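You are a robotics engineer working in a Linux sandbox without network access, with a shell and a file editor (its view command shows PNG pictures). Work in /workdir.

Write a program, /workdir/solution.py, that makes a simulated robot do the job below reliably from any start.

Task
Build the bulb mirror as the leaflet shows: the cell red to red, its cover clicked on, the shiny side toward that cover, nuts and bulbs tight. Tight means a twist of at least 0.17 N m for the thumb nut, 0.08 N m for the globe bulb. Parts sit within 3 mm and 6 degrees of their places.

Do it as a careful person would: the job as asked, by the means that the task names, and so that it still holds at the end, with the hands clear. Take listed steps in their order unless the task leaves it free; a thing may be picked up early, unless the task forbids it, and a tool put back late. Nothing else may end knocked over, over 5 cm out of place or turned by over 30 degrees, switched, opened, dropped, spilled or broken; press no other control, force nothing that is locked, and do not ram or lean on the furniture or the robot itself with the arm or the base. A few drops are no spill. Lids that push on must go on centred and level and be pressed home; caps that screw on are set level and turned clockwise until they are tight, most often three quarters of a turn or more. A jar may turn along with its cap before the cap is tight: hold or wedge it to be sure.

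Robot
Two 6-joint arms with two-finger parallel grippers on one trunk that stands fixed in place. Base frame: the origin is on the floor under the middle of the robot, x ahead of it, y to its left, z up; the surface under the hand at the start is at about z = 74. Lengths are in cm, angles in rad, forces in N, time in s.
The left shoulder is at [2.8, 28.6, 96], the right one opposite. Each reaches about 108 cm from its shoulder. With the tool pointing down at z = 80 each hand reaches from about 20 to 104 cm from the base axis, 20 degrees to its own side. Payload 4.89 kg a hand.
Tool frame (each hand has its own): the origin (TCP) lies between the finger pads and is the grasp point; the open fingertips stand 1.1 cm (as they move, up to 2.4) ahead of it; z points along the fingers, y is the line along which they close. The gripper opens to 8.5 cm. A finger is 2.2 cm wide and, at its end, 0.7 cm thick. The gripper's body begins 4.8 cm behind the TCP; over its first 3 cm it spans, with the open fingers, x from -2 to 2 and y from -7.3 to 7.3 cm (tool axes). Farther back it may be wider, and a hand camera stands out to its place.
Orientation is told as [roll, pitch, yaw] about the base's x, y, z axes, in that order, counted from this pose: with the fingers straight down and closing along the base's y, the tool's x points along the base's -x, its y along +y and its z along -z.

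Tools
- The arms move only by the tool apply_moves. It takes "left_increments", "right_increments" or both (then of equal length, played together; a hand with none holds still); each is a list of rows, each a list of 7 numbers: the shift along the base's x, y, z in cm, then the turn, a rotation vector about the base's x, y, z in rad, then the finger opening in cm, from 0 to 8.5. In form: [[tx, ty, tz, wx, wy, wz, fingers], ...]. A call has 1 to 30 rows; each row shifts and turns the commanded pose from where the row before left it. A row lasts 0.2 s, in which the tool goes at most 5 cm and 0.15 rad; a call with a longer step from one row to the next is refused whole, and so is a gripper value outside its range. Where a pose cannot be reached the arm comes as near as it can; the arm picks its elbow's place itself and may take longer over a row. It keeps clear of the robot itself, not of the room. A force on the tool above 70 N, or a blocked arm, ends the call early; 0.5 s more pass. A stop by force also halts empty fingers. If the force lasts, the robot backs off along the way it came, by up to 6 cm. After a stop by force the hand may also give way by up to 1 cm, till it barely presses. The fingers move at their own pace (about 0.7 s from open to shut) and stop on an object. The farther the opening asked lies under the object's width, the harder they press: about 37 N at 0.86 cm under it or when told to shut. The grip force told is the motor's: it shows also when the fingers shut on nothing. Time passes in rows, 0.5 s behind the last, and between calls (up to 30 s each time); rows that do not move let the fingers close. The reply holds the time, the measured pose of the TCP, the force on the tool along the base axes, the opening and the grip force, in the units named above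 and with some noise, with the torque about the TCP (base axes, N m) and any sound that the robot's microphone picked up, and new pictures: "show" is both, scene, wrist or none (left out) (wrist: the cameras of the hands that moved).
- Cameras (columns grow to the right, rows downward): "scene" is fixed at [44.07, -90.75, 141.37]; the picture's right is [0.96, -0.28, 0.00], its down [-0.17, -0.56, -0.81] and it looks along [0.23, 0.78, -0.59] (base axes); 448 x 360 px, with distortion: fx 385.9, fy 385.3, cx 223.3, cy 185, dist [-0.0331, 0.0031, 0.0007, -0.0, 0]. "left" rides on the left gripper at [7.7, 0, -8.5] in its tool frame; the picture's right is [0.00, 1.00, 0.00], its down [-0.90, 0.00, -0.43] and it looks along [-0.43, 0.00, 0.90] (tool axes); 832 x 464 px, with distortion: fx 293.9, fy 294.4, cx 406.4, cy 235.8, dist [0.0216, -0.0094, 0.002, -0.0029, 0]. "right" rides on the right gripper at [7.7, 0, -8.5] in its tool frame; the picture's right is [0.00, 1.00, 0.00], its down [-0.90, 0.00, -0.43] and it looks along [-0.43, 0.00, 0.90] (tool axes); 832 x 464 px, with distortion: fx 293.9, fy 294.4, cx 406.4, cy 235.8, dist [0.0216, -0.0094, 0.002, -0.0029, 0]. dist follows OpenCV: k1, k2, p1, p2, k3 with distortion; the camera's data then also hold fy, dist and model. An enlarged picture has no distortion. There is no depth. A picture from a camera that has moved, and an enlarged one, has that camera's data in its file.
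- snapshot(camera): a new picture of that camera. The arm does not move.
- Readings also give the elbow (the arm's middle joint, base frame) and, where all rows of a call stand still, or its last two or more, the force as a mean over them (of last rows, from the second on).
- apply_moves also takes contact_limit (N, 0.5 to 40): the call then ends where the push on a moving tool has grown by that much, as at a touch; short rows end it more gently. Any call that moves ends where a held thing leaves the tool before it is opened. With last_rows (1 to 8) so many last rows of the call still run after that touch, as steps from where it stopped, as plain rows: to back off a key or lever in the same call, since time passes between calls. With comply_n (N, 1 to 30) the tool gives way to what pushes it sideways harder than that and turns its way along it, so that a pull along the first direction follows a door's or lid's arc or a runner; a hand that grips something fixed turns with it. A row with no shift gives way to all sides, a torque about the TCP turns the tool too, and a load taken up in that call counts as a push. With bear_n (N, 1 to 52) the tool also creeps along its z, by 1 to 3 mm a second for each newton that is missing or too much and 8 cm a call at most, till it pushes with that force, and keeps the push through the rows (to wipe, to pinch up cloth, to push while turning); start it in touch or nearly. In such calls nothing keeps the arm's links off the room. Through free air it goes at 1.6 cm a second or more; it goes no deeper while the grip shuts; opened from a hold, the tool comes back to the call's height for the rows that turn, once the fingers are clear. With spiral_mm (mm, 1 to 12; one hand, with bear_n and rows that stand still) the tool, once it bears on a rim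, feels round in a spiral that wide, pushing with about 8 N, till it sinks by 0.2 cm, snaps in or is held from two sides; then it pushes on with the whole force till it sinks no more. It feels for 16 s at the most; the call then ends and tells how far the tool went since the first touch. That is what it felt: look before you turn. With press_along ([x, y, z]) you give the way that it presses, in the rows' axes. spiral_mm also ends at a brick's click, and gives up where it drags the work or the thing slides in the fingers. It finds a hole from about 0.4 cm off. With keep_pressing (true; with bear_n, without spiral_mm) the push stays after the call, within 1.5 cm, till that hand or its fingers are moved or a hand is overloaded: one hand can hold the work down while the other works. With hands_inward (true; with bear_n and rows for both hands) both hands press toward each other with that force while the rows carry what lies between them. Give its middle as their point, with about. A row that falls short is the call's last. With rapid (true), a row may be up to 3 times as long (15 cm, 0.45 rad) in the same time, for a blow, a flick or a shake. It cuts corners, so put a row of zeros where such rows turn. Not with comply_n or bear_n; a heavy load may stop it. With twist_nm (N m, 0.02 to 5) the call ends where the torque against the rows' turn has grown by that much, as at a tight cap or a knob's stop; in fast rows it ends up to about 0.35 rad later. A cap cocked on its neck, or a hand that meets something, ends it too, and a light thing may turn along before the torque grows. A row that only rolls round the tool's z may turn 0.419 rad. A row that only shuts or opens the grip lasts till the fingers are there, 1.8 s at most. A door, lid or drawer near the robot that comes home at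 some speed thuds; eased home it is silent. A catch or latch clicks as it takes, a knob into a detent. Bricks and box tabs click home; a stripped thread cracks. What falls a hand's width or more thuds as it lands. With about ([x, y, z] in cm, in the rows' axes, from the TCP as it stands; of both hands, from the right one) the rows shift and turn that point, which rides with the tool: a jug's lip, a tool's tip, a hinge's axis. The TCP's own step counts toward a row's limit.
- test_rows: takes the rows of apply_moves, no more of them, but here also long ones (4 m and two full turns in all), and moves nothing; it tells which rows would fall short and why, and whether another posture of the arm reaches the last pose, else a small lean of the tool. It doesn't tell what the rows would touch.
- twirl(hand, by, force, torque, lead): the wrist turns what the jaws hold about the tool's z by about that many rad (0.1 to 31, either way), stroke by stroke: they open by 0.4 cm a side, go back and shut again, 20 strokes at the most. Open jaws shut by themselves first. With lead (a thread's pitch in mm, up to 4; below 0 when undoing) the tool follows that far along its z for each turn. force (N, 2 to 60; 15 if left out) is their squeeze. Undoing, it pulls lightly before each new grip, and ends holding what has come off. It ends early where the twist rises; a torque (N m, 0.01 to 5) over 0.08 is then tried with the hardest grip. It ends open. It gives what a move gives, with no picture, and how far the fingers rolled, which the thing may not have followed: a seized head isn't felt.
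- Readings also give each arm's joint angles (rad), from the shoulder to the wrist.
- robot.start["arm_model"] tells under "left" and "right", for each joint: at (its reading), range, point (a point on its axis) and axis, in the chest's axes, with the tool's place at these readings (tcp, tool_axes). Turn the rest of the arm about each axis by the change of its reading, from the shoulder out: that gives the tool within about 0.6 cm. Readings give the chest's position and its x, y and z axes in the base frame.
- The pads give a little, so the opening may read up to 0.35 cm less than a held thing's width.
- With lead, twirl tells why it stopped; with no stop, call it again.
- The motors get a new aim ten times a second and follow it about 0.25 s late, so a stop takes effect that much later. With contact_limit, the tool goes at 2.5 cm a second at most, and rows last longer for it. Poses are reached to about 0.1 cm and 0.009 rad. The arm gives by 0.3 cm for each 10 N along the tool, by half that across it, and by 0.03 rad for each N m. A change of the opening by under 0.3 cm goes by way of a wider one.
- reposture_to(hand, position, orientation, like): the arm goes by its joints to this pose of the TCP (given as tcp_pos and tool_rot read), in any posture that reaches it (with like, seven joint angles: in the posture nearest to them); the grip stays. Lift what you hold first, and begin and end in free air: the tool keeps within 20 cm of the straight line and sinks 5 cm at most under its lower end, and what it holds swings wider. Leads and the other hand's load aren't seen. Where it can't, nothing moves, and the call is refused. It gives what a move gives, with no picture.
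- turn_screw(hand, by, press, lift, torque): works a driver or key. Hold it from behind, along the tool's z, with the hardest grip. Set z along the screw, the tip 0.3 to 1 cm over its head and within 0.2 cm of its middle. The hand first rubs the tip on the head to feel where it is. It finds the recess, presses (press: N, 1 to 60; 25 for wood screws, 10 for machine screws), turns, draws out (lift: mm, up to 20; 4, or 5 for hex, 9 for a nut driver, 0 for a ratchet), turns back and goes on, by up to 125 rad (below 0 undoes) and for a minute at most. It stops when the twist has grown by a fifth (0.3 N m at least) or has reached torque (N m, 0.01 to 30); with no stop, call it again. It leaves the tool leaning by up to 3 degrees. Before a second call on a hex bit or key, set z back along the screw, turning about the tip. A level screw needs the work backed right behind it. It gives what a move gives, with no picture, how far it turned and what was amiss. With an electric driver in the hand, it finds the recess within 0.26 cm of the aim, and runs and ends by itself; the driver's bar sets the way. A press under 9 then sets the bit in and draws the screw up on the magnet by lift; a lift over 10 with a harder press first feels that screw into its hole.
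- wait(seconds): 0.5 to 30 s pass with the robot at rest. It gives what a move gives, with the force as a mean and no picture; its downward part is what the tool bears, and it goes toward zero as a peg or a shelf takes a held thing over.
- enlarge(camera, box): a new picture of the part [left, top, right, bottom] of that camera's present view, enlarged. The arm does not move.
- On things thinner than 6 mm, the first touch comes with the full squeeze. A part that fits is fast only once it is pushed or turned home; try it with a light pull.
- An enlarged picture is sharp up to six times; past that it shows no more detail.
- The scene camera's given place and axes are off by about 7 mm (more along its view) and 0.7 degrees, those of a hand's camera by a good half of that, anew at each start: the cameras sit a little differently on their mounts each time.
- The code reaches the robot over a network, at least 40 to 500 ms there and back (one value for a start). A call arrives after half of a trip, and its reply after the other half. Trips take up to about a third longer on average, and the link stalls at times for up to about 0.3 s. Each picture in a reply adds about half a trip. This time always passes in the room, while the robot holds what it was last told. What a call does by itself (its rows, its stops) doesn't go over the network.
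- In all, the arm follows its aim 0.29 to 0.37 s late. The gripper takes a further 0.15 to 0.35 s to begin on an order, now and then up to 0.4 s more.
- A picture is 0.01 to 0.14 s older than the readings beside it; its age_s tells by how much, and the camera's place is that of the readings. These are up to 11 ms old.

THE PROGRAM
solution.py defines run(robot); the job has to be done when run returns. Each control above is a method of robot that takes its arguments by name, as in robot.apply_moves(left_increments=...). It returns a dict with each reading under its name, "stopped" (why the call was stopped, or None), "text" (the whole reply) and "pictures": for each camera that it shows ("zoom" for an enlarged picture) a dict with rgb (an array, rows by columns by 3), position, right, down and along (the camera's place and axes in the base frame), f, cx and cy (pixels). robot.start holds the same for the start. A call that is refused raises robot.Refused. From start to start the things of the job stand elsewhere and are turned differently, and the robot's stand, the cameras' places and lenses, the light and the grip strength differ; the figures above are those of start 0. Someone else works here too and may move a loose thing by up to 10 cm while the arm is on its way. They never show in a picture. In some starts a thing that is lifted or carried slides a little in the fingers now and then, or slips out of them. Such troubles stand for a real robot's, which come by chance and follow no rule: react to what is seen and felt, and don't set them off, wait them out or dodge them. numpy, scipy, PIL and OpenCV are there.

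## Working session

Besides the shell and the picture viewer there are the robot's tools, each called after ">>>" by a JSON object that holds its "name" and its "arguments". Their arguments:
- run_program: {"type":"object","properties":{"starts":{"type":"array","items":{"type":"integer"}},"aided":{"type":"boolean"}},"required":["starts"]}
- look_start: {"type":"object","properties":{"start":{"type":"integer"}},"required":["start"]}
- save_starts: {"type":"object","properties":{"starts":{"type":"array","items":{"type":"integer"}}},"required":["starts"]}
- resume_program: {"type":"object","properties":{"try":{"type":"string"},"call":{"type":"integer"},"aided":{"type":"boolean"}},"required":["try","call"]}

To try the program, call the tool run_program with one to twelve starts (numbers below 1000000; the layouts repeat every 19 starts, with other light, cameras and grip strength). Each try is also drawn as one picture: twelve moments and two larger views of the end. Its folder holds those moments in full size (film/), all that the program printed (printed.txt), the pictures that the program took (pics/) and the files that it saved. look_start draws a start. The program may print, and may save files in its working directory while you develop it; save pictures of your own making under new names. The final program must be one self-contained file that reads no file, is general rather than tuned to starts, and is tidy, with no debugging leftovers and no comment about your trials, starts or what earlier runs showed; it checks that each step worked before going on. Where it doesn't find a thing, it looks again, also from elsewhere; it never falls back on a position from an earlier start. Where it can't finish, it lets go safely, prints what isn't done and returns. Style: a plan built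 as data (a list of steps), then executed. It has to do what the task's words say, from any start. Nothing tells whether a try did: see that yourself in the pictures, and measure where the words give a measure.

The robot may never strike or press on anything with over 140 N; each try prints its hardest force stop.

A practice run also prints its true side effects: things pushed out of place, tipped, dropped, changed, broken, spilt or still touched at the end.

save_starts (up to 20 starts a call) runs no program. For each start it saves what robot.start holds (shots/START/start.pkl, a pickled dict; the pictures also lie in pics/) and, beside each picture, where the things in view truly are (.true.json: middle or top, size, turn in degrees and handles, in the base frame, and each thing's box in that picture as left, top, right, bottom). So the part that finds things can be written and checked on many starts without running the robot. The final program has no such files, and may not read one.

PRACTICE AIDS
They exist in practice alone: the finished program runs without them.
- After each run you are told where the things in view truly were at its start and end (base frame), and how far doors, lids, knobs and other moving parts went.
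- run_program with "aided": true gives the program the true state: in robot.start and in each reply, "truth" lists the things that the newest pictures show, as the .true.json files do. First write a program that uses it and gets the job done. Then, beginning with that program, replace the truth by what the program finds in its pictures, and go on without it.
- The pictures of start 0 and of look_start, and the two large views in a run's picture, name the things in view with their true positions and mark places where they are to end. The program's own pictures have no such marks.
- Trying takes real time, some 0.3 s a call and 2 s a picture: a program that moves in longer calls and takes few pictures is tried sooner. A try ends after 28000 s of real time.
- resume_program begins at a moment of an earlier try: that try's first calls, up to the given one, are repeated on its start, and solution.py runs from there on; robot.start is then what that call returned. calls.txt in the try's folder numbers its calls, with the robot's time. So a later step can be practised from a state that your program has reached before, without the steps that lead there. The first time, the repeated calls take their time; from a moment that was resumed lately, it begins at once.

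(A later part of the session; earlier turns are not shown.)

```bash
cd /workdir; cat src/d_vision.py
```

```text
# ---------------------------------------------------------------- pictures
# Ranges of log(red / green), log(blue / green) and log(green), all relative to the table top.
COLOURS = {
    "table": ((-0.06, 0.05), (-0.06, 0.07), (-1.0, 0.6)),
    "tray": ((-0.08, 0.06), (0.11, 0.32), (-1.0, 0.6)),
    "ground": ((-0.08, 0.06), (-0.06, 0.32), (-1.3, 0.6)),
    "white": ((0.07, 0.18), (0.05, 0.14), (0.05, 2.0)),
    "paper": ((0.07, 0.22), (0.03, 0.15), (-0.4, 2.0)),
    "cream": ((0.08, 0.18), (-0.02, 0.075), (-0.2, 2.0)),
    "milky": ((0.07, 0.18), (-0.02, 0.12), (-0.2, 2.0)),
    "pink": ((0.21, 0.6), (0.09, 0.27), (-1.8, 1.0)),
    "teal": ((-2.5, -0.2), (0.0, 0.35), (-1.3, 0.5)),
    "red": ((0.55, 4.0), (-0.05, 0.45), (-3.0, 0.3)),
    "brass": ((0.05, 0.6), (-1.8, -0.13), (-1.5, 1.0)),
    "copper": ((0.2, 0.7), (-0.15, 0.09), (-1.6, 0.6)),
    "dark": ((0.05, 0.35), (0.03, 0.25), (-3.0, -0.4)),
    "shiny": ((-3.0, 4.0), (-3.0, 3.0), (-0.45, 2.0)),
}
SOFTNESS = (0.04, 0.04, 0.25)


def tones(image):
    logs = np.log(cv2.GaussianBlur(image, (0, 0), 0.8) + 6)
    return np.stack([logs[..., 0] - logs[..., 1], logs[..., 2] - logs[..., 1], logs[..., 1]], -1)


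@dataclass
class Camera:
    """What is learnt about a hand's camera: how it really sits, and how it sees the table's colour."""
    correction: np.ndarray = field(default_factory=lambda: np.eye(4))
    table_tone: np.ndarray = field(default_factory=lambda: np.zeros(3))

    def balance(self, views):
        ground = lattice(np.arange(45, 90, 1.5), np.arange(-55, 55, 1.5), [TABLE])
        seen = np.vstack([view.sample(tones(view.image), ground)[view.sees(ground)] for view in views])
        guesses = seen[::len(seen) // 200 + 1]
        like = norm(seen[None, :, :2] - guesses[:, None, :2]) < 0.03
        self.table_tone = np.median(seen[like[like.sum(1).argmax()]], 0)


class View:
    """A picture, its camera's place, and the parts of the robot that may be in it."""

    def __init__(self, picture, camera, robot):
        left, _, right = np.linalg.svd(np.array([picture["right"], picture["down"], picture["along"]], float).T)
        self.told, self.camera, self.robot = frame(picture["position"], left @ right), camera, robot
        self.focal = np.array([picture["f"], picture.get("fy", picture["f"])], float)
        self.centre = np.array([picture["cx"], picture["cy"]], float) - 0.5
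        self.distortion = picture.get("dist")
        self.rgb = picture["rgb"]
        self.size = np.array(self.rgb.shape[1::-1])
        self.cache = {}

    @property
    def pose(self):
        return self.told @ self.camera.correction

    @property
    def eye(self):
        return self.pose[:3, 3]

    @property
    def image(self):
        return self.level(0)

    def level(self, halvings):
        if halvings not in self.cache:
            self.cache[halvings] = cv2.pyrDown(self.level(halvings - 1)) if halvings else self.rgb.astype(np.float32)
        return self.cache[halvings]

    def project(self, points):
        pose = self.pose
        local = (points - pose[:3, 3]) @ pose[:3, :3]
        flat = local[..., :2] / np.maximum(local[..., 2:], 0.05)
        if self.distortion is not None:
            k1, k2, p1, p2, k3 = self.distortion
            x, y, square = flat[..., 0], flat[..., 1], np.minimum((flat * flat).sum(-1), 4)
            gain = 1 + square * (k1 + square * (k2 + square * k3))
            flat = np.stack([x * gain + 2 * p1 * x * y + p2 * (square + 2 * x * x),
                             y * gain + 2 * p2 * x * y + p1 * (square + 2 * y * y)], -1)
        return flat * self.focal + self.centre

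    def frames(self, pixels, margin=0):
        return ((pixels >= margin) & (pixels <= self.size - 1 - margin)).all(-1)

    def index(self, pixels):
        whole = np.clip(pixels + 0.5, 0, self.size - 1).astype(int)
        return whole[..., 1], whole[..., 0]

    def sample(self, image, points):
        return image[self.index(self.project(points))]

    def sees(self, points):
        return self.frames(self.project(points)) & ~self.robot.hides(points, self.eye, 0.1)

    def colour(self, name):
        """How well each pixel fits a colour, from 0 to 255."""
        if name not in self.cache:
            low, high = np.array(COLOURS[name], np.float32).T
            tone = tones(self.image) - self.camera.table_tone.astype(np.float32)
            inside = (np.minimum(tone - low, high - tone) / np.float32(SOFTNESS)).min(-1)
            self.cache[name] = (255 * np.clip(0.5 + inside, 0, 1)).astype(np.uint8)
        return self.cache[name]

    def free_of(self, solids):
        """The pixels that none of the solids covers."""
        pixels = lattice(np.arange(0, self.size[0], 4), np.arange(0, self.size[1], 4))
        ends = carry(self.pose, 70 * np.c_[(pixels - self.centre) / self.focal, np.ones(len(pixels))])
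        covered = np.concatenate([solids.hides(part, self.eye, 0.25) for part in np.array_split(ends, 26)])
        coarse = covered.reshape(-1, (self.size[1] + 3) // 4).T
        return ~np.kron(coarse, np.ones((4, 4), bool))[:self.size[1], :self.size[0]]

    def forget(self):
        self.cache.clear()


def visible_edges(view, things, others):
    """The things' edges that show in a view, past each other, the other things and the robot."""
    eye, found = view.eye, []
    for thing in things:
        points, ways, out, outer = thing.kind.model.outline(carry(inverse(thing.pose), eye))
        axes = thing.pose[:3, :3].T
        found.append((carry(thing.pose, points), ways @ axes, out @ axes, outer))
    columns = [np.concatenate(column) for column in zip(*found)]
    keep = np.flatnonzero(view.frames(view.project(columns[0]), 5))
    for solids, grow in ((view.robot, 0.12), (solids_of(things), -0.03), (others, 0.06)):
        keep = keep[~solids.hides(columns[0][keep], eye, grow)]
    return [column[keep] for column in columns]


@dataclass
class Edges:
    """Model edges in one view, and how far outward of them (cm) the picture's edges lie."""
    points: np.ndarray
    out: np.ndarray
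    outer: np.ndarray
    miss: np.ndarray
    found: np.ndarray
    pixel: float

    def slopes(self, pivot):
        """How the edges move outward with a shift and a turn in the pivot's axes."""
        axes = pivot[:3, :3]
        return np.hstack([self.out @ axes, np.cross(self.points - pivot[:3, 3], self.out) @ axes])

    @property
    def weight(self):
        return min(1, 40 / (len(self.miss) + 1)) / (0.015 ** 2 + (0.5 * self.pixel) ** 2)

    @property
    def matched(self):
        return self.found & (np.abs(self.miss) < 0.03 + 1.1 * self.pixel)


def measure_edges(view, things, others, reach, by_hue=False):
    """Looks for an edge in the picture, or in its hue alone, across each model edge, up to reach cm to either side."""
    points, ways, out, outer = visible_edges(view, things, others)
    if len(points) < 5:
        return Edges(points[:0], out[:0], outer[:0], np.zeros(0), np.zeros(0, bool), 1.0)
    pixels = view.project(points)
    along = unit(view.project(points + 0.01 * ways) - pixels)
    across = along[:, ::-1] * [1, -1]
    scale = ((view.project(points + 0.01 * out) - pixels) * across).sum(1) / 0.01
    across, scale = across * np.sign(scale)[:, None], np.maximum(np.abs(scale), 1)
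    span = max(2.5, reach * np.median(scale))
    halvings = int(np.clip(np.ceil(np.log2(span / 9)), 0, 3))
    span /= 2 ** halvings
    steps = np.arange(-np.ceil(span) - 3, np.ceil(span) + 3.1, 0.5)
    line = pixels[:, None] / 2 ** halvings + steps[:, None] * across[:, None]
    profile = sum(cv2.remap(view.level(halvings), (line + side * along[:, None]).astype(np.float32), None, cv2.INTER_CUBIC,
                            borderMode=cv2.BORDER_REPLICATE) for side in (-1.5, 0, 1.5)) / 3
    if by_hue:
        profile = 500 * (profile + 10) / (profile + 10).sum(2, keepdims=True)
    slope = 2 * norm(gaussian_filter1d(profile, 1.7, axis=1, order=1))
    inner = slope[:, 1:-1]
    peaks = (inner > slope[:, :-2]) & (inner >= slope[:, 2:]) & (np.abs(steps[1:-1]) <= span) & (inner > 3.5)
    best = (peaks * np.sqrt(inner) * np.exp(-0.5 * (steps[1:-1] / (0.7 * span)) ** 2)).argmax(1) + 1
    before, top, after = (slope[np.arange(len(best)), best + k] for k in (-1, 0, 1))
    place = steps[best] + np.clip(0.25 * (before - after) / np.minimum(before - 2 * top + after, -1e-6), -0.25, 0.25)
    return Edges(points, out, outer, place * 2 ** halvings / scale, peaks.any(1), 1 / np.median(scale))


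def robust_step(measured, slopes, spread, so_far, reach):
    """The change that best lays the model edges on the measured ones, given how far it may spread.

    Each picture may also show its silhouettes a little fat or thin."""
    count = len(spread)
    slopes = np.vstack([np.hstack([part, np.outer(edges.outer, np.arange(len(measured)) == k)])
                        for k, (edges, part) in enumerate(zip(measured, slopes))])
    miss = np.concatenate([edges.miss for edges in measured])
    weight = np.concatenate([edges.weight * edges.found for edges in measured])
    width = np.concatenate([np.full(len(edges.miss), max(0.25 * reach, 0.8 * edges.pixel)) for edges in measured])
    prior = 1 / np.r_[spread, [0.01 + 0.3 * edges.pixel for edges in measured]] ** 2
    so_far, step = np.r_[so_far, np.zeros(len(measured))], np.zeros(len(prior))
    for _ in range(6):
        trusted = slopes.T * (weight / (1 + ((miss - slopes @ step) / width) ** 2))
        step = np.linalg.solve(trusted @ slopes + np.diag(prior), trusted @ miss - prior * so_far)
    return step[:count]


def edge_tally(things, views, others):
    """How many of the things' visible edges the pictures bear out, and how many there are; sharp views count more."""
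    measured = [measure_edges(view, things, others, 0.1) for view in views]
    return sum(np.array([edges.matched.sum(), len(edges.miss)]) * min(1, 0.04 / edges.pixel) for edges in measured)


def colour_share(things, views, others):
    """How well the things' colours show where they should."""
    votes = []
    for view, thing in product(views, things):
        model = thing.kind.model
        points, normals = carry(thing.pose, model.spots[:, :3]), model.spots[:, 3:] @ thing.pose[:3, :3].T
        shown = view.sees(points) & (~normals.any(1) | ((normals * unit(view.eye - points)).sum(1) > 0.15))
        for solids in (others, solids_of(other for other in things if other is not thing)):
            shown &= ~solids.hides(points, view.eye, -0.1)
        for name in set(model.colours[shown]):
            votes += list(view.sample(view.colour(name), points[shown & (model.colours == name)]) / 255)
    return (sum(votes) + 0.5) / (len(votes) + 1)


@dataclass
class Fit:
    change: np.ndarray
    matched: float = 0.0
    shown: float = 0.0
    colour: float = 0.0

    @property
    def edges(self):
        return self.matched / (self.shown + 3)

    @property
    def score(self):
        return self.edges + 0.4 * self.colour

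    @property
    def good(self):
        return self.edges > 0.5 and self.colour > 0.35


def ranked(readings):
    """(fit, ...) readings in the order of how much they explain; the first is given the benefit of the doubt."""
    most = max((reading[0].shown for reading in readings), default=0) + 1
    merit = [(1.7 * found.matched - found.shown) / most + 0.6 * found.colour + 0.03 * (k == 0)
             for k, (found, *_) in enumerate(readings)]
    return [readings[k] for k in np.argsort(merit)[::-1]]


def fit(things, views, others, pivot, spread, reach=0.4, tries=1):
    """Finds the rigid change that lays the things' edges on the pictures.

    spread tells how far they may shift and turn in the pivot's axes. The tries begin by hue and by brightness
    in turn; from the third on, they start elsewhere in the spread."""
    dice, best = np.random.default_rng(0), None
    for attempt in range(tries):
        state, now = dice.normal(size=6) * spread * (attempt > 1), reach
        for shrink in (1, 0.7, 0.6, 0.6, 0.6, 1):
            now = max(0.08, now * shrink)
            there = pivot @ twist(state)
            measured = [measure_edges(view, moved(things, there @ inverse(pivot)), others, now, now > 0.25 and attempt % 2 == 0)
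                        for view in views]
            for edges in measured if now > 0.25 else ():
                edges.found &= edges.outer | ~edges.outer.any()
            slopes = [edges.slopes(frame(there[:3, 3], pivot[:3, :3])) for edges in measured]
            step = robust_step(measured, slopes, spread, state, now)
            state = np.r_[state[:3] + step[:3], rotvec(rot(step[3:]) @ rot(state[3:]))]
        change = pivot @ twist(state) @ inverse(pivot)
        placed = moved(things, change)
        found = Fit(change, *edge_tally(placed, views, others), colour_share(placed, views, others))
        if best is None or found.score > best.score + 0.01:
            best = found
        if best.edges > 0.8 and best.good:
            break
    return best


ON_TABLE = np.array([0.5, 0.5, 0.003, 3e-4, 3e-4, 0.04])
LOOSE = np.array([0.4, 0.4, 0.4, 0.12, 0.12, 0.2])
LEVEL = np.array([1, 1, 1, 0.01, 0.01, 1])
ADRIFT = np.array([0.6, 0.6, 0.5, 0.01, 0.01, 0.015])
MOUNTING = np.array([0.3, 0.3, 0.6, 0.008, 0.008, 0.008])


def far_edges(view, thing, others):
    """A thing's edges, measured where one view alone shows it, and told from where it is thought to be."""
    result = fit([thing], [view], others, frame(thing.middle), ADRIFT, 1.0, 8)
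    edges = measure_edges(view, moved([thing], result.change), others, 0.1)
    edges.found &= result.edges > 0.7
    edges.miss += ((edges.points - carry(inverse(result.change), edges.points)) * edges.out).sum(1)
    return edges


def calibrate(foot, views, others):
    """Adjusts the foot's place and the cameras' mountings together, till all views agree."""
    cameras = list({id(view.camera): view.camera for view in views}.values())
    for reach in (2, 0.3, 0.2, 0.12, 0.08, 0.08):
        pivot = frame(foot.pose[:3, 3])
        measured = [measure_edges(view, [foot], others, reach) if reach < 1 else far_edges(view, foot, others)
                    for view in views]
        slopes = [np.hstack([edges.slopes(pivot)] + [-edges.slopes(view.pose) * (view.camera is camera) for camera in cameras])
                  for view, edges in zip(views, measured)]
        so_far = np.concatenate([np.zeros(6)] + [np.r_[c.correction[:3, 3], rotvec(c.correction)] for c in cameras])
        spread = np.concatenate([ON_TABLE * [1, 1, 0.01, 0.01, 0.01, 1]] + [MOUNTING] * len(cameras))
        step = robust_step(measured, slopes, spread, so_far, reach).reshape(-1, 6)
        foot.pose = pivot @ twist(step[0]) @ inverse(pivot) @ foot.pose
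        for camera, change in zip(cameras, step[1:]):
            camera.correction = camera.correction @ twist(change)


class Atlas:
    """Maps of where, at any height over a stretch of the table, the views agree on a colour."""

    def __init__(self, views, low, high, step=0.5):
        self.views, self.step = views, step
        self.xs, self.ys = (np.arange(low[k], high[k], step) for k in (0, 1))
        self.grid = np.stack(np.meshgrid(self.xs, self.ys, [0], indexing="ij"), -1)[:, :, 0]
        self.clear = [view.free_of(view.robot) for view in views]
        self.pixels, self.covers = {}, {}

    def unexplained(self, colour, known):
        """For each view, the pixels whose colour is not that of a known thing."""
        masks = list(self.clear)
        for thing in known:
            if thing.kind in (LEAFLET, PANEL) or colour in thing.kind.model.colours or (
                    colour in ("cream", "paper") and "white" in thing.kind.model.colours):
                if thing not in self.covers:
                    self.covers[thing] = [view.free_of(solids_of([thing])) for view in self.views]
                masks = [mask & free for mask, free in zip(masks, self.covers[thing])]
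        return masks

    def layer(self, colour, height, masks):
        if height not in self.pixels:
            spots = [view.project(self.grid + height * EZ) for view in self.views]
            self.pixels[height] = [(np.ravel_multi_index(view.index(at), view.size[::-1]).astype(np.int32), view.frames(at))
                                   for view, at in zip(self.views, spots)]
        votes, voters = np.zeros(self.grid.shape[:2], np.float32), 0.3
        for view, mask, (index, framed) in zip(self.views, masks, self.pixels[height]):
            counts = framed & mask.ravel()[index]
            votes, voters = votes + counts * view.colour(colour).ravel()[index].astype(np.float32), voters + counts
        return (votes / voters / 255).astype(np.float32)

    def search(self, things, known, turns, count, apart=2.0):
        """The best places for things that stand together around the origin, as (score, shift and turn)."""
        points = np.vstack([carry(thing.pose, thing.kind.model.spots[:, :3]) for thing in things])
        colours = np.concatenate([thing.kind.model.colours for thing in things])
        facing = np.concatenate([thing.kind.model.spots[:, 3:] @ thing.pose[2, :3] for thing in things]) > -0.5
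        points, colours = points[facing], colours[facing]
        if "ground" not in colours:
            skin = things[0].skin()
            skin = skin[skin[:, 2] < points[:, 2].max() + 2]
            margin = 0.4 + 0.15 * np.ptp(skin[:, 2])
            low, high = skin.min(0) - margin, skin.max(0) + margin
            around = circle(20) / np.abs(circle(20)).max(1, keepdims=True) * (high - low) / 2 + (low + high) / 2
            around[:, 2] = np.percentile(points[:, 2], 90)
            points, colours = np.vstack([points, around]), np.append(colours, ["ground"] * len(around))
        shares = np.where(colours == "ground", 1 / (colours == "ground").sum(), 1 / (colours != "ground").sum())
        masks = {name: self.unexplained(name, known) for name in set(colours)}
        keys = [(name, round(height / 0.7) * 0.7) for name, height in zip(colours, points[:, 2])]
        border = int(norm(points[:, :2]).max() / self.step) + 2
        layers = {key: np.pad(self.layer(*key, masks[key[0]]), border) for key in set(keys)}
        rows, columns = self.grid.shape[:2]
        best, best_turn = np.zeros((rows, columns), np.float32), np.zeros((rows, columns))
        for turn in turns:
            cells = border + np.round(carry(turned(EZ, turn), points)[:, :2] / self.step).astype(int)
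            inside, outside = np.zeros((2, rows, columns), np.float32)
            for key, share, (i, j) in zip(keys, shares.astype(np.float32), cells):
                total = outside if key[0] == "ground" else inside
                total += share * layers[key][i:i + rows, j:j + columns]
            score = inside * (0.1 + 0.9 * outside)
            best_turn[score > best] = turn
            best = np.maximum(best, score)
        found = []
        for _ in range(count):
            i, j = np.unravel_index(best.argmax(), best.shape)
            found.append((float(best[i, j]), frame(self.grid[i, j]) @ turned(EZ, best_turn[i, j])))
            best[norm(self.grid - self.grid[i, j]) < apart] = 0
        return found


def lying(kind, rest, floor):
    """The pose of a thing that lies in a given way at a given height, with its middle over the origin."""
    thing = Thing(kind, rest)
    lowest = 0 if kind is LEAFLET else thing.skin()[:, 2].min()
    return shifted(rest, [-thing.middle[0], -thing.middle[1], floor - lowest])


def level_poses(kind, pose, others, fallen):
    """How else a small round part might stand or lie at about the same place."""
    if kind is BULB:
        turns = [UPRIGHT] + [turn @ kind.rests[1] for turn in ANY_SPIN] * fallen
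        return [frame(carry(pose, GLOBE)) @ turn @ frame(-GLOBE) for turn in turns]
    if kind is NUT and fallen:
        place, heights = Thing(kind, pose).middle * [1, 1, 0], TABLE + np.arange(0, 6, 0.1)
        floor = heights[(others.distance(place + (heights[:, None] + 0.05) * EZ) > 0).argmax()]
        rests = [kind.rests[0], kind.rests[2]] + [turn @ kind.rests[1] for turn in ANY_SPIN]
        return [frame(place) @ lying(kind, rest, floor) for rest in rests]
    return []


def best_reading(kind, pose, views, others, spread, reach=0.4, tries=1, fallen=False):
    """Fits a thing from a first guess, also turned in the ways that look nearly the same: (fit, pose)."""
    found, guesses = [], [(pose @ turn, spread) for turn in kind.mistakable + kind.overturned * fallen]
    count = max(1, tries // len(guesses))
    guesses = [(guess, spread * LEVEL) for guess in level_poses(kind, pose, others, fallen)] + guesses
    for guess, freedom in guesses:
        thing = Thing(kind, guess)
        result = fit([thing], views, others, frame(thing.middle), freedom, reach, count if freedom is spread else 1)
        found.append((result, result.change @ guess))
    return ranked(found)[0]
```

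```bash
cd /workdir; cat src/e_scene.py; cat dev/dbg.py; cat dev/hook.py | head -50
```

```text
# ---------------------------------------------------------------- the scene
FACING_THE_ROBOT = range(-134, -45, 4)


class Trouble(Exception):
    """A step did not go as it should; it can be tried anew."""


class Scene:
    """What is known of the table and of the things on it."""

    def __init__(self):
        self.low, self.high = np.array([20.0, -85.0]), np.array([125.0, 85.0])
        self.furniture, self.built, self.loose = [], [], []
        self.tried = []  # the hands, and their poses, that have gone for loose parts

    @property
    def foot(self):
        return self.built[0]

    @property
    def things(self):
        return self.furniture + self.built + self.loose

    def solids(self, without=()):
        return solids_of(thing for thing in self.things if thing not in without)

    def obstacles(self, without=()):
        """The things, the table, the unknown room beside and behind it, and the robot's trunk."""
        room, (near, right), (far, left) = Model(), self.low, self.high
        room.solid([near - 1, -150, 0], [200, 150, TABLE])
        room.solid([near - 1, left + 8, 0], [200, 150, 115])
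        room.solid([near - 1, -150, 0], [200, right - 8, 115])
        room.solid([far - 1, -150, 0], [200, 150, 200])
        room.solid([-20, -30, 0], [16, 30, 110])
        return Solids([(room, UPRIGHT)] + [(thing.kind.model, thing.pose) for thing in self.things if thing not in without])

    def skyline(self, without=()):
        """The height of the tallest thing that might have been moved."""
        return max((thing.skin()[:, 2].max() for thing in self.built + self.loose if thing not in without), default=TABLE)

    def around(self, step):
        """Points on what is built, near the seat of a step."""
        part = Thing(step.kind, self.foot.pose @ step.seat)
        points = np.vstack([thing.skin() for thing in self.built])
        return points[norm(points - part.middle) < norm(part.skin() - part.middle).max() + 7]

    def find_table(self, views):
        atlas = Atlas(views, self.low, self.high, 1.0)
        green = (atlas.layer("table", TABLE, atlas.clear) > 0.6).astype(np.uint8)
        cells = atlas.grid[cv2.morphologyEx(green, cv2.MORPH_OPEN, np.ones((5, 5))) > 0][:, :2]
        if len(cells) < 1000:
            raise Trouble("the table is not to be seen")
        self.low, self.high = cells.min(0), cells.max(0)

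    def chart(self, views):
        return Atlas(views, self.low, self.high)

    def find_furniture(self, atlas):
        """Finds the leaflet on its stand and the trays. They only matter as obstacles."""
        before, self.furniture = self.furniture, []
        for kinds in ([LEAFLET], [BULB_TRAY, FRAME_TRAY]):
            pose, others = lying(kinds[0], kinds[0].rests[0], TABLE), self.solids()
            found = atlas.search([Thing(kinds[0], pose)], self.built, FACING_THE_ROBOT, len(kinds), 20)
            places = [change @ pose for score, change in found if score > 0.35]
            guesses = [[(thing.kind, thing.pose) for thing in before if thing.kind in kinds]]
            guesses += [zip(order, places) for order in permutations(kinds)]
            readings = [[(kind, *best_reading(kind, place, atlas.views, others, ON_TABLE, 1.0, 4)) for kind, place in guess]
                        for guess in guesses]
            best = max(readings, key=lambda reading: sum(result.edges for _, result, _ in reading))
            self.furniture += [Thing(kind, place) for kind, _, place in best]

    def find_foot(self, atlas):
        """Looks for the foot, with what is built on it; tells whether it was found."""
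        origin = frame(TABLE * EZ)
        built = moved(self.built, origin @ inverse(self.foot.pose)) if self.built else [Thing(FOOT, origin)]
        places = [place for count in {1, len(built)}
                  for place in atlas.search(built[:count], self.furniture, range(0, 360, 4), 3)]
        guesses = [moved(built, change @ turn) for score, change in places if score > 0.15 for turn in FOOT.mistakable]
        others, found = self.solids(self.built), []
        for guess in guesses + [self.built] * bool(self.built):
            result = fit(guess, atlas.views, others, guess[0].pose, ON_TABLE, 0.9)
            found.append((result, moved(guess, result.change)))
        result, placed = max(found, key=lambda entry: entry[0].score, default=(Fit(UPRIGHT), None))
        if result.score < 0.5:
            return False
        self.built = self.built or placed
        for thing, there in zip(self.built, placed):
            thing.pose = there.pose
        return True

    def guesses(self, kind, atlas, count, anyhow):
        """Poses at which the colours suggest a part: lying as usual, or anyhow and also on top of the foot."""
        trays = [thing for sort in (FRAME_TRAY, BULB_TRAY) for thing in self.furniture if thing.kind is sort]
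        found = [(1.0, tray.pose @ turn @ PANEL_CLIPS)
                 for turn in QUARTERS[:4 if anyhow else 1] for tray in trays if kind is PANEL]
        found += [(0.3, self.foot.pose @ step.seat) for step in PLAN[len(self.built) - 1:][:3] if anyhow and step.kind is kind]
        floors = (0.25, 2.2, 4.7) if anyhow else (0.25, 0.95) if kind is BAR else (0.25,)
        for rest, floor in product(kind.rests if anyhow else kind.rests[:kind.usual], floors):
            pose = lying(kind, rest, TABLE + floor)
            round_from_above = kind.alike is ANY_SPIN and abs(rest[2, 2]) > 0.99
            turns = [0] if round_from_above else range(0, 360, 5 if kind in (BAR, PANEL) else 12)
            for score, change in atlas.search([Thing(kind, pose)], self.things, turns, 2 * count + 1):
                on_foot = (np.abs(carry(inverse(self.foot.pose), change[:3, 3])[:2]) < (12, 5)).all()
                on_tray = any(np.abs(carry(inverse(tray.pose), change[:3, 3])[:2]).max() < 12 for tray in trays)
                if score > 0.2 and (floor < 1 or on_foot):
                    found.append((score, shifted(change @ pose, (0.5 * on_tray - 0.25) * (floor < 1) * EZ)))
        return [pose for _, pose in sorted(found, key=lambda entry: -entry[0])[:3 * count + 9 * anyhow + 2]]

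    def find_parts(self, kind, atlas, count, anyhow=False):
        """Adds up to count loose parts of a kind that are not known yet, and returns them."""
        others, places, found = self.solids(), [], []
        for pose in self.guesses(kind, atlas, count, anyhow):
            if anyhow or kind.usual > 1 or sum(place[0][0].edges > 0.8 for place in places) < count:
                reading = best_reading(kind, pose, atlas.views, others, LOOSE, 0.6, 5)
                part = Thing(kind, reading[1])
                if reading[0].good and part.skin()[:, 2].min() > TABLE - 0.8:
                    same = [place for place in places if norm(Thing(kind, place[0][1]).middle - part.middle) < 2.0]
                    if same:
                        same[0].append(reading)
                    else:
                        places.append([reading])
        for _, pose in ranked([ranked(place)[0] for place in places]):
            part = Thing(kind, pose, list(atlas.views))
            apart = np.median(self.solids().distance(carry(pose, kind.model.spots[:, :3]))) > 0.2
            if len(found) < count and apart:
                found.append(part)
                self.loose.append(part)
        return found

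    def free_spots(self, part, shoulders):
        """The bare stretches of table that are farthest from everything else: in easy reach of each shoulder, and of both."""
        low, high = np.maximum(self.low + 9, (38, -48)), np.minimum(self.high - 9, (82, 48))
        spots = lattice(np.arange(low[0], high[0], 2), np.arange(low[1], high[1], 2), [TABLE + 0.4])
        room = self.solids([part]).distance(spots, 12) - 0.03 * norm(spots - part.middle)
        stretches = [np.maximum(0, norm(spots[:, :2] - shoulder[:2]) - 70) for shoulder in shoulders]
        best = [(room - 0.5 * stretch).argmax() for stretch in (*stretches, np.max(stretches, 0))]
        return sorted(spots[np.unique(best)] * [1, 1, 0], key=lambda spot: norm(spot - part.middle))


# ================================================================ development wrapper
import sys as _sys, pickle as _pickle, time as _time, traceback as _tb, os as _os, builtins as _bi
cv2.setNumThreads(1)
np.set_printoptions(precision=2, suppress=True, linewidth=250)
_D = type('D', (), dict(log=None, n=0, pic=0, dump=0, link=None, truth=[], b=None))
_KINDS = {k.name: k for k in list(globals().values()) if isinstance(k, Kind)}
_NAMES = {'foot': 'mirror foot', 'post': 'grooved post', 'cover': 'battery cover', 'cell': 'battery cell', 'bulb': 'globe bulb', 'nut': 'thumb nut', 'panel': 'mirror panel', 'leaflet': 'mirror leaflet'}
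def _log(*a): _bi.print(*a, file=_D.log, flush=True)
def print(*a):
    _log('###', *a)
    if not str(a[0]).startswith('Done'): _bi.print(f"[{_D.n}]", str(a[0])[:200])
def _where():
    return '>'.join([f.name for f in _tb.extract_stack() if not f.name.startswith(('_', '<')) and f.name not in ('run', 'perform', 'persist', 'play', 'call', 'prepare', 'put_in', 'mount', 'slide', 'rest', 'lower')][-3:])
class _P(_pickle.Pickler):
    def persistent_id(s, o):
        if isinstance(o, Kind): return ('kind', o.name)
        if isinstance(o, Hold): return ('hold', o.point, o.across, o.width, o.depths, o.cost, o.aside)
        if isinstance(o, Thing): return ('thing', id(o), o.kind.name, o.pose)
        if isinstance(o, View): return ('view', o.file, o.told, o.camera.correction, o.camera.table_tone, o.focal, o.centre, o.distortion, vars(o.robot), o.side)
        if isinstance(o, Solids): return ('solids', vars(o))
        if isinstance(o, Fit): return ('fit', vars(o))
def _dump(o):
    _D.dump += 1
    with open(f'dump/{_D.dump}.pkl', 'wb') as f: _P(f).dump(o)
    return _D.dump
_call = Link.call
def _lcall(s, control, **a):
    _D.n += 1
    r = _call(s, control, **a)
    if r.get('truth'): _D.truth = r['truth']['things'] if isinstance(r['truth'], dict) else r['truth']
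    side = a.get('camera') or next((k.split('_')[0] for k in a if k.endswith('ments')), 'right')
    if control in ('snapshot', 'enlarge'):
        _log(f"{_D.n} {side[0]} {control} {a.get('box', '')} {_where()}")
    else:
        g = lambda k: r[f'{side}_{k}']
        h = [h for h in s.hands if h.side == side][0]
        _log(f"{_D.n} t{r['time_s']:.0f} {side[0]} {len(a.get(side + '_increments', []))}r { {k: v for k, v in a.items() if not k.endswith('ments')} or ''} {g('tcp_pos')} e{gap(h.pose, h.aim)[0]:.2f}/{gap(h.pose, h.aim)[1]:.3f} F{g('force')} M{g('moment')} w{g('grip_width')}/{g('finger_force')} j{g('joint angles')[6]} {_where()} {'STOP' + str(r['stopped'])[14:17] + str(r['stopped']).split(':')[-1][:24] if r['stopped'] else ''} {r.get('heard') or ''}")
    return r
Link.call = _lcall
_vf = Hand.view_from
def _view_from(s, pose, picture=None, robot=None):
    v = _vf(s, pose, picture, robot); v.side = s.side; v.file = None
    if picture is not None:
        v.file = _os.path.abspath(f'dump/v{_D.n}.png'); cv2.imwrite(v.file, v.rgb[..., ::-1], [cv2.IMWRITE_PNG_COMPRESSION, 1])
    return v
Hand.view_from = _view_from
def _err(t):
    try: return _err2(t)
    except Exception as e: return repr(e)
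def _err2(t):
    m = t.kind.model.solids; lo, hi = (m[:, 1:4] - m[:, 4:7]).min(0), (m[:, 1:4] + m[:, 4:7]).max(0); c = carry(t.pose, (lo + hi) / 2)
    tr = min([u for u in _D.truth if u['name'] == _NAMES.get(t.kind.name, t.kind.name)], key=lambda u: norm(u['centre'] - c), default=None)
    o = f"at {c} yaw {np.degrees(np.arctan2(t.pose[1, 0], t.pose[0, 0])):.1f} tilt {np.degrees(angle_between(t.pose[:3, 2], EZ)):.1f}"
    return o + (f" TRUE d{tr['centre'] - c} yaw {tr['yaw']} tilt {tr['tilt']}" if tr else '')
_fit = fit
def fit(things, views, others, pivot, spread, reach=0.4, tries=1):
    r = _fit(things, views, others, pivot, spread, reach, tries); w = _where()
    if ('find_' not in w or 'find_load' in w) and 'far_edges' not in w and not (w.endswith('best_reading>fit') and r.score < 1.15 and things[0].kind in (POST, BULB)):
        k = _dump(dict(things=things, views=views, others=others, pivot=pivot, spread=spread, reach=reach, tries=tries, result=r))
        t = moved(things, r.change)[0]
        _log(f"  FIT{k} {t.kind.name} {len(views)}v e{r.edges:.2f}({r.shown:.0f}) c{r.colour:.2f} moved {norm(t.middle - things[0].middle):.2f}/{np.degrees(norm(rotvec(r.change))):.1f} {_err(t)} {w}")
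    return r
_cal = calibrate
def calibrate(foot, views, others):
    k = _dump(dict(things=[foot], views=views, others=others)); _cal(foot, views, others)
    _log(f"  CAL{k}", _err(foot), [(h.camera.correction[:3, 3], rotvec(h.camera.correction) * 100) for h in _D.b.hands], np.array([np.divide(*edge_tally([foot], [v], others)) for v in views]))
_fp = Builder.find_parts
def _find_parts(s, atlas):
    k = _dump(dict(views=atlas.views, low=s.scene.low, high=s.scene.high, furniture=s.scene.furniture, built=s.scene.built, missing=s.missing)); t0 = _time.process_time(); _fp(s, atlas)
    _log(f"  SURVEY{k} {_time.process_time() - t0:.0f}s")
    for t in s.scene.things: _log('    ', t.kind.name, _err(t))
Builder.find_parts = _find_parts
_pg = plan_grasp
def plan_grasp(scene, hands, part, source, targets, rise):
    g = _pg(scene, hands, part, source, targets, rise)
    k = _dump(dict(things=scene.things, low=scene.low, high=scene.high, part=part, source=source, targets=targets, rise=rise))
    _log(f'  GRASP{k} {part.kind.name}', g and f'{g.hand.side} cost {g.cost:.2f} hold{part.kind.holds.index(g.hold)} open {g.opening:.1f} lean {lean(source @ g.tool):.2f}/{lean(g.target @ g.tool):.2f}')
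    return g
plan_grasp.__name__ = '_pg'
_fi = Builder.feel_in
def _feel_in(s, hand, seat, nudges):
    _log(f'  IN {hand.load.kind.name}', _err(hand.load)); r = _fi(s, hand, seat, nudges); _log(f'  IN -> {r} rel', carry(inverse(s.scene.foot.pose), hand.load.pose[:3, 3]) - carry(inverse(s.scene.foot.pose), seat[:3, 3])); return r
Builder.feel_in = _feel_in
_lo = Builder.lower
def _lower(s, hand, *a):
    r = _lo(s, hand, *a); _log('    part rel', carry(inverse(s.scene.foot.pose), hand.load.pose[:3, 3])); return r
Builder.lower = _lower
_bi_init = Builder.__init__
def _binit(s, robot): _bi_init(s, robot); _D.b = s
Builder.__init__ = _binit
if _os.path.exists('/workdir/dev/hook.py'): exec(open('/workdir/dev/hook.py').read())
_run = run
def run(robot):
    _D.log = open('log.txt', 'w'); _os.makedirs('dump', exist_ok=True); _pickle.dump(dict(robot.start), open('dump/start.pkl', 'wb')); t0 = _time.time()
    try: _run(robot)
    except Exception:
        _log(_tb.format_exc()); _bi.print(_tb.format_exc()[-400:])
    _bi.print(f"calls {_D.n} robot {_D.b.link.reading['time_s']:.0f}s real {_time.time() - t0:.0f}s cpu {_time.process_time():.0f}s built {len(_D.b.scene.built)}")
_pr = print
def print(*a):
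    _pr(*a)
    if not str(a[0]).startswith('Done'):
        _D.bad = getattr(_D, 'bad', 0) + 1
        if _D.bad > 9: raise RuntimeError('too many troubles')
```

```bash
cd /workdir; grep -h "FIT.* bulb .*screw>measure_seated" runs/02[79]_start*/log.txt | sed 's/ screw.*//' | awk '{$1="";print}' | sed 's/at \[[^]]*\] yaw [-0-9.]*//; s/yaw [-0-9.]* //' | head -70; grep -n "def bulb_model" -A16 src/b_models.py
```

```text
 bulb 2v e0.93(87) c0.73 moved 0.13/2.1  tilt 2.1 TRUE d[-0.03 -0.01 -0.02] tilt 0
 bulb 2v e0.96(73) c0.79 moved 0.08/3.0  tilt 3.0 TRUE d[ 0.01 -0.06 -0.02] tilt 0
 bulb 2v e0.91(88) c0.74 moved 0.11/1.3  tilt 1.3 TRUE d[-0.05 -0.1 -0.04] tilt 0
 bulb 2v e0.91(87) c0.65 moved 0.08/2.6  tilt 2.6 TRUE d[-0.1 -0.04 -0.08] tilt 0
 bulb 2v e0.90(87) c0.76 moved 0.12/1.1  tilt 1.1 TRUE d[-0.11 -0.06 -0.06] tilt 0
 bulb 2v e0.92(88) c0.80 moved 0.14/1.9  tilt 1.9 TRUE d[-0.04 -0.06 -0.03] tilt 0
 bulb 2v e0.94(87) c0.78 moved 0.10/0.8  tilt 0.8 TRUE d[-0.01 -0.08 -0.03] tilt 0
 bulb 2v e0.94(81) c0.83 moved 0.07/1.8  tilt 1.8 TRUE d[-0.06 0.01 -0.02] tilt 0
 bulb 2v e0.96(87) c0.82 moved 0.12/0.8  tilt 0.8 TRUE d[ 0.02 -0.01 -0.04] tilt 0
 bulb 2v e0.86(84) c0.74 moved 0.25/1.6  tilt 1.6 TRUE d[0.06 0.05 0.04] tilt 0
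 bulb 2v e0.95(88) c0.76 moved 0.09/1.6  tilt 1.6 TRUE d[-0.05 0.03 -0.03] tilt 0
 bulb 2v e0.87(87) c0.79 moved 0.11/1.4  tilt 1.4 TRUE d[-0.11 0.1 -0.04] tilt 0
 bulb 2v e0.92(87) c0.68 moved 0.10/1.5  tilt 1.5 TRUE d[ 0.02 0.05 -0.07] tilt 0
 bulb 2v e0.92(87) c0.77 moved 0.09/0.8  tilt 0.8 TRUE d[-0.05 0. -0.05] tilt 0
 bulb 2v e0.92(88) c0.77 moved 0.09/2.8  tilt 2.8 TRUE d[ 0.02 -0.02 -0.06] tilt 0
 bulb 2v e0.92(87) c0.76 moved 0.13/1.5  tilt 1.5 TRUE d[ 0.02 -0.05 -0.03] tilt 0
 bulb 2v e0.89(87) c0.72 moved 0.09/1.5  tilt 1.5 TRUE d[ 0.03 -0.01 -0.09] tilt 0
 bulb 2v e0.93(78) c0.73 moved 0.13/2.1  tilt 2.1 TRUE d[ 0.07 -0.02 -0.05] tilt 0
 bulb 2v e0.89(87) c0.82 moved 0.11/0.5  tilt 0.5 TRUE d[ 0.04 -0.01 -0.04] tilt 0
 bulb 2v e0.92(88) c0.84 moved 0.14/1.3  tilt 1.3 TRUE d[-0. -0.02 -0.03] tilt 0
 bulb 2v e0.92(87) c0.84 moved 0.11/2.1  tilt 2.1 TRUE d[ 0.09 0.01 -0.04] tilt 0
 bulb 2v e0.93(87) c0.78 moved 0.11/0.4  tilt 0.4 TRUE d[-0.01 -0.04 -0.09] tilt 0
 bulb 2v e0.95(77) c0.71 moved 0.11/2.3  tilt 2.3 TRUE d[-0.05 -0.04 -0.08] tilt 0
 bulb 2v e0.95(88) c0.76 moved 0.10/1.4  tilt 1.4 TRUE d[-0.09 0.01 -0.11] tilt 0
 bulb 2v e0.90(86) c0.87 moved 0.15/1.8  tilt 1.8 TRUE d[-0.01 -0.01 0.01] tilt 0
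 bulb 2v e0.96(87) c0.80 moved 0.13/0.2  tilt 0.2 TRUE d[ 0.02 0.02 -0. ] tilt 0
 bulb 2v e0.93(86) c0.84 moved 0.15/1.6  tilt 1.6 TRUE d[-0.05 -0.03 0.02] tilt 0
 bulb 2v e0.89(88) c0.74 moved 0.12/2.1  tilt 2.1 TRUE d[ 0. -0.01 -0.04] tilt 0
 bulb 2v e0.95(88) c0.83 moved 0.12/2.1  tilt 2.1 TRUE d[-0. -0.01 -0.07] tilt 0
 bulb 2v e0.87(64) c0.80 moved 0.13/0.9  tilt 0.9 TRUE d[ 0.09 -0. -0.03] tilt 0
 bulb 2v e0.92(88) c0.82 moved 0.08/0.6  tilt 0.6 TRUE d[ 0.01 -0.02 -0.03] tilt 0
 bulb 2v e0.91(87) c0.78 moved 0.05/1.4  tilt 1.4 TRUE d[ 0.02 -0.01 -0.05] tilt 0
 bulb 2v e0.89(87) c0.81 moved 0.06/1.2  tilt 1.2 TRUE d[ 0.02 -0.07 -0.02] tilt 0
 bulb 2v e0.93(88) c0.74 moved 0.11/0.6  tilt 0.6 TRUE d[-0.1 -0.02 -0.04] tilt 0
 bulb 2v e0.96(87) c0.69 moved 0.10/1.8  tilt 1.8 TRUE d[-0.02 -0.01 -0.05] tilt 0
 bulb 2v e0.96(88) c0.72 moved 0.10/0.3  tilt 0.3 TRUE d[ 0.01 -0. -0.05] tilt 0
 bulb 2v e0.90(88) c0.76 moved 0.08/1.8  tilt 1.8 TRUE d[ 0. -0.01 -0.03] tilt 0
 bulb 2v e0.94(75) c0.78 moved 0.11/2.7  tilt 2.7 TRUE d[-0.06 0.01 -0.01] tilt 0
 bulb 2v e0.92(87) c0.76 moved 0.08/0.8  tilt 0.8 TRUE d[ 0.01 0.03 -0.04] tilt 0
 bulb 2v e0.92(88) c0.74 moved 0.12/1.4  tilt 1.4 TRUE d[-0. 0.04 -0.03] tilt 0
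 bulb 2v e0.94(87) c0.78 moved 0.06/0.7  tilt 0.7 TRUE d[-0.05 -0.02 -0.07] tilt 0
 bulb 2v e0.93(87) c0.83 moved 0.09/1.2  tilt 1.2 TRUE d[-0.06 0.05 -0.05] tilt 0
 bulb 2v e0.92(87) c0.67 moved 0.12/2.2  tilt 2.2 TRUE d[ 0.06 0.01 -0.04] tilt 0
 bulb 2v e0.94(85) c0.74 moved 0.09/0.6  tilt 0.6 TRUE d[ 0. -0.08 0.01] tilt 0
 bulb 2v e0.96(86) c0.76 moved 0.13/1.9  tilt 1.9 TRUE d[-0.08 -0.03 0.01] tilt 0
 bulb 2v e0.96(88) c0.79 moved 0.06/0.8  tilt 0.8 TRUE d[ 0.01 0.04 -0.08] tilt 0
 bulb 2v e0.90(87) c0.81 moved 0.13/1.1  tilt 1.1 TRUE d[-0.06 0.01 -0.04] tilt 0
 bulb 2v e0.92(88) c0.77 moved 0.10/0.3  tilt 0.3 TRUE d[-0.04 0.07 -0.05] tilt 0
 bulb 2v e0.94(87) c0.79 moved 0.14/1.1  tilt 1.1 TRUE d[ 0.02 0.01 -0.1 ] tilt 0
 bulb 2v e0.93(80) c0.74 moved 0.09/2.4  tilt 2.4 TRUE d[-0. 0.06 -0.11] tilt 0
 bulb 2v e0.93(92) c0.77 moved 0.10/1.3  tilt 1.3 TRUE d[ 0.03 0.02 -0.12] tilt 0
 bulb 2v e0.87(87) c0.90 moved 0.09/1.8  tilt 1.8 TRUE d[-0.02 0.01 -0.04] tilt 0
 bulb 2v e0.93(87) c0.87 moved 0.08/1.0  tilt 1.0 TRUE d[-0.01 -0.03 -0.07] tilt 0
 bulb 2v e0.91(86) c0.77 moved 0.10/0.5  tilt 0.5 TRUE d[-0.11 0.03 -0.05] tilt 0
 bulb 2v e0.94(85) c0.71 moved 0.12/2.6  tilt 2.6 TRUE d[-0.02 0.09 0. ] tilt 0
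 bulb 2v e0.93(88) c0.78 moved 0.12/0.7  tilt 0.7 TRUE d[-0.03 0.01 -0.03] tilt 0
 bulb 2v e0.94(87) c0.81 moved 0.11/0.3  tilt 0.3 TRUE d[-0. 0.1 -0.03] tilt 0
 bulb 2v e0.92(88) c0.73 moved 0.10/0.0  tilt 0.0 TRUE d[ 0.06 -0.06 -0.03] tilt 0
 bulb 2v e0.96(86) c0.68 moved 0.13/1.1  tilt 1.1 TRUE d[-0.01 -0.01 -0. ] tilt 0
 bulb 2v e0.94(87) c0.78 moved 0.10/0.4  tilt 0.4 TRUE d[-0.01 -0.02 -0.04] tilt 0
 bulb 2v e0.91(88) c0.70 moved 0.10/1.7  tilt 1.7 TRUE d[ 0.06 -0.05 -0.05] tilt 0
 bulb 2v e0.95(75) c0.77 moved 0.10/2.1  tilt 2.1 TRUE d[ 0.03 0.02 -0.03] tilt 0
 bulb 2v e0.95(88) c0.69 moved 0.12/0.5  tilt 0.5 TRUE d[ 0.01 -0.04 -0.05] tilt 0
275:def bulb_model():
276-    model = Model(0.1)
277-    model.ball(GLOBE, 1.4)
278-    model.rod(0, 0, 1.24, 2.0, 0.9, [-1])
279-    model.rod(0, 0, 0.3, 1.24, 0.7, [-1])
280-    model.solid([-0.4, -0.4, 0], [0.4, 0.4, 0.3], ROD)
281-    model.paint("cream", np.vstack([0.85 * circle(8), NONE]) + GLOBE)
282-    model.paint("milky", 0.55 * circle(6) + 1.4 * EZ)
283-    return model
284-
285-
286-def leaflet_model():
287-    """In the frame of its sheet, which leans back; the stand behind it is taken as solid."""
288-    model = Model(1.0)
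289-    model.solid([-21, 0.05, 0], [21, 17, 30.6])
290-    corners = [[-21, 0, 0], [21, 0, 0], [21, 0, 30.6], [-21, 0, 30.6]]
291-    for k in range(4):
```

```bash
cd /workdir; grep -n "enlarge\|snapshot" runs/030_start95/calls.txt | tail -62 | awk '{printf "%s(%s) ", $1, $2}'; ls runs/030_start95/pics | tail -6; ls runs/030_start95/pics | wc -l
```

```text
478:478(949.1) 484:484(963.5) 490:490(980.1) 496:496(990.1) 505:505(1002.2) 506:506(1002.9) 508:508(1006.1) 510:510(1017.4) 517:517(1032.3) 518:518(1033.3) 520:520(1035.0) 521:521(1035.3) 530:530(1049.3) 531:531(1050.0) 535:535(1057.8) 542:542(1075.2) 548:548(1089.2) 554:554(1107.0) 560:560(1116.9) 569:569(1130.2) 570:570(1131.2) 573:573(1142.0) 574:574(1142.5) 575:575(1143.1) 580:580(1154.9) 587:587(1165.6) 594:594(1176.2) 595:595(1177.1) 599:599(1189.5) 600:600(1190.0) 601:601(1190.6) 606:606(1202.4) 613:613(1213.0) 621:621(1224.9) 622:622(1225.8) 624:624(1229.8) 627:627(1240.5) 629:629(1243.1) 631:631(1249.1) 633:633(1254.5) 635:635(1257.4) 637:637(1260.3) 639:639(1263.5) 641:641(1266.8) 643:643(1269.7) 645:645(1272.5) 647:647(1294.0) 649:649(1301.1) 651:651(1309.5) 659:659(1330.1) 662:662(1339.9) 664:664(1341.5) 665:665(1341.8) 674:674(1356.5) 675:675(1357.6) 680:680(1370.8) 687:687(1387.6) 693:693(1403.2) 700:700(1418.7) 706:706(1429.0) 716:716(1443.1) 717:717(1443.9) 764_zoom.json
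764_zoom.png
774_zoom.json
774_zoom.png
775_zoom.json
775_zoom.png
414
```

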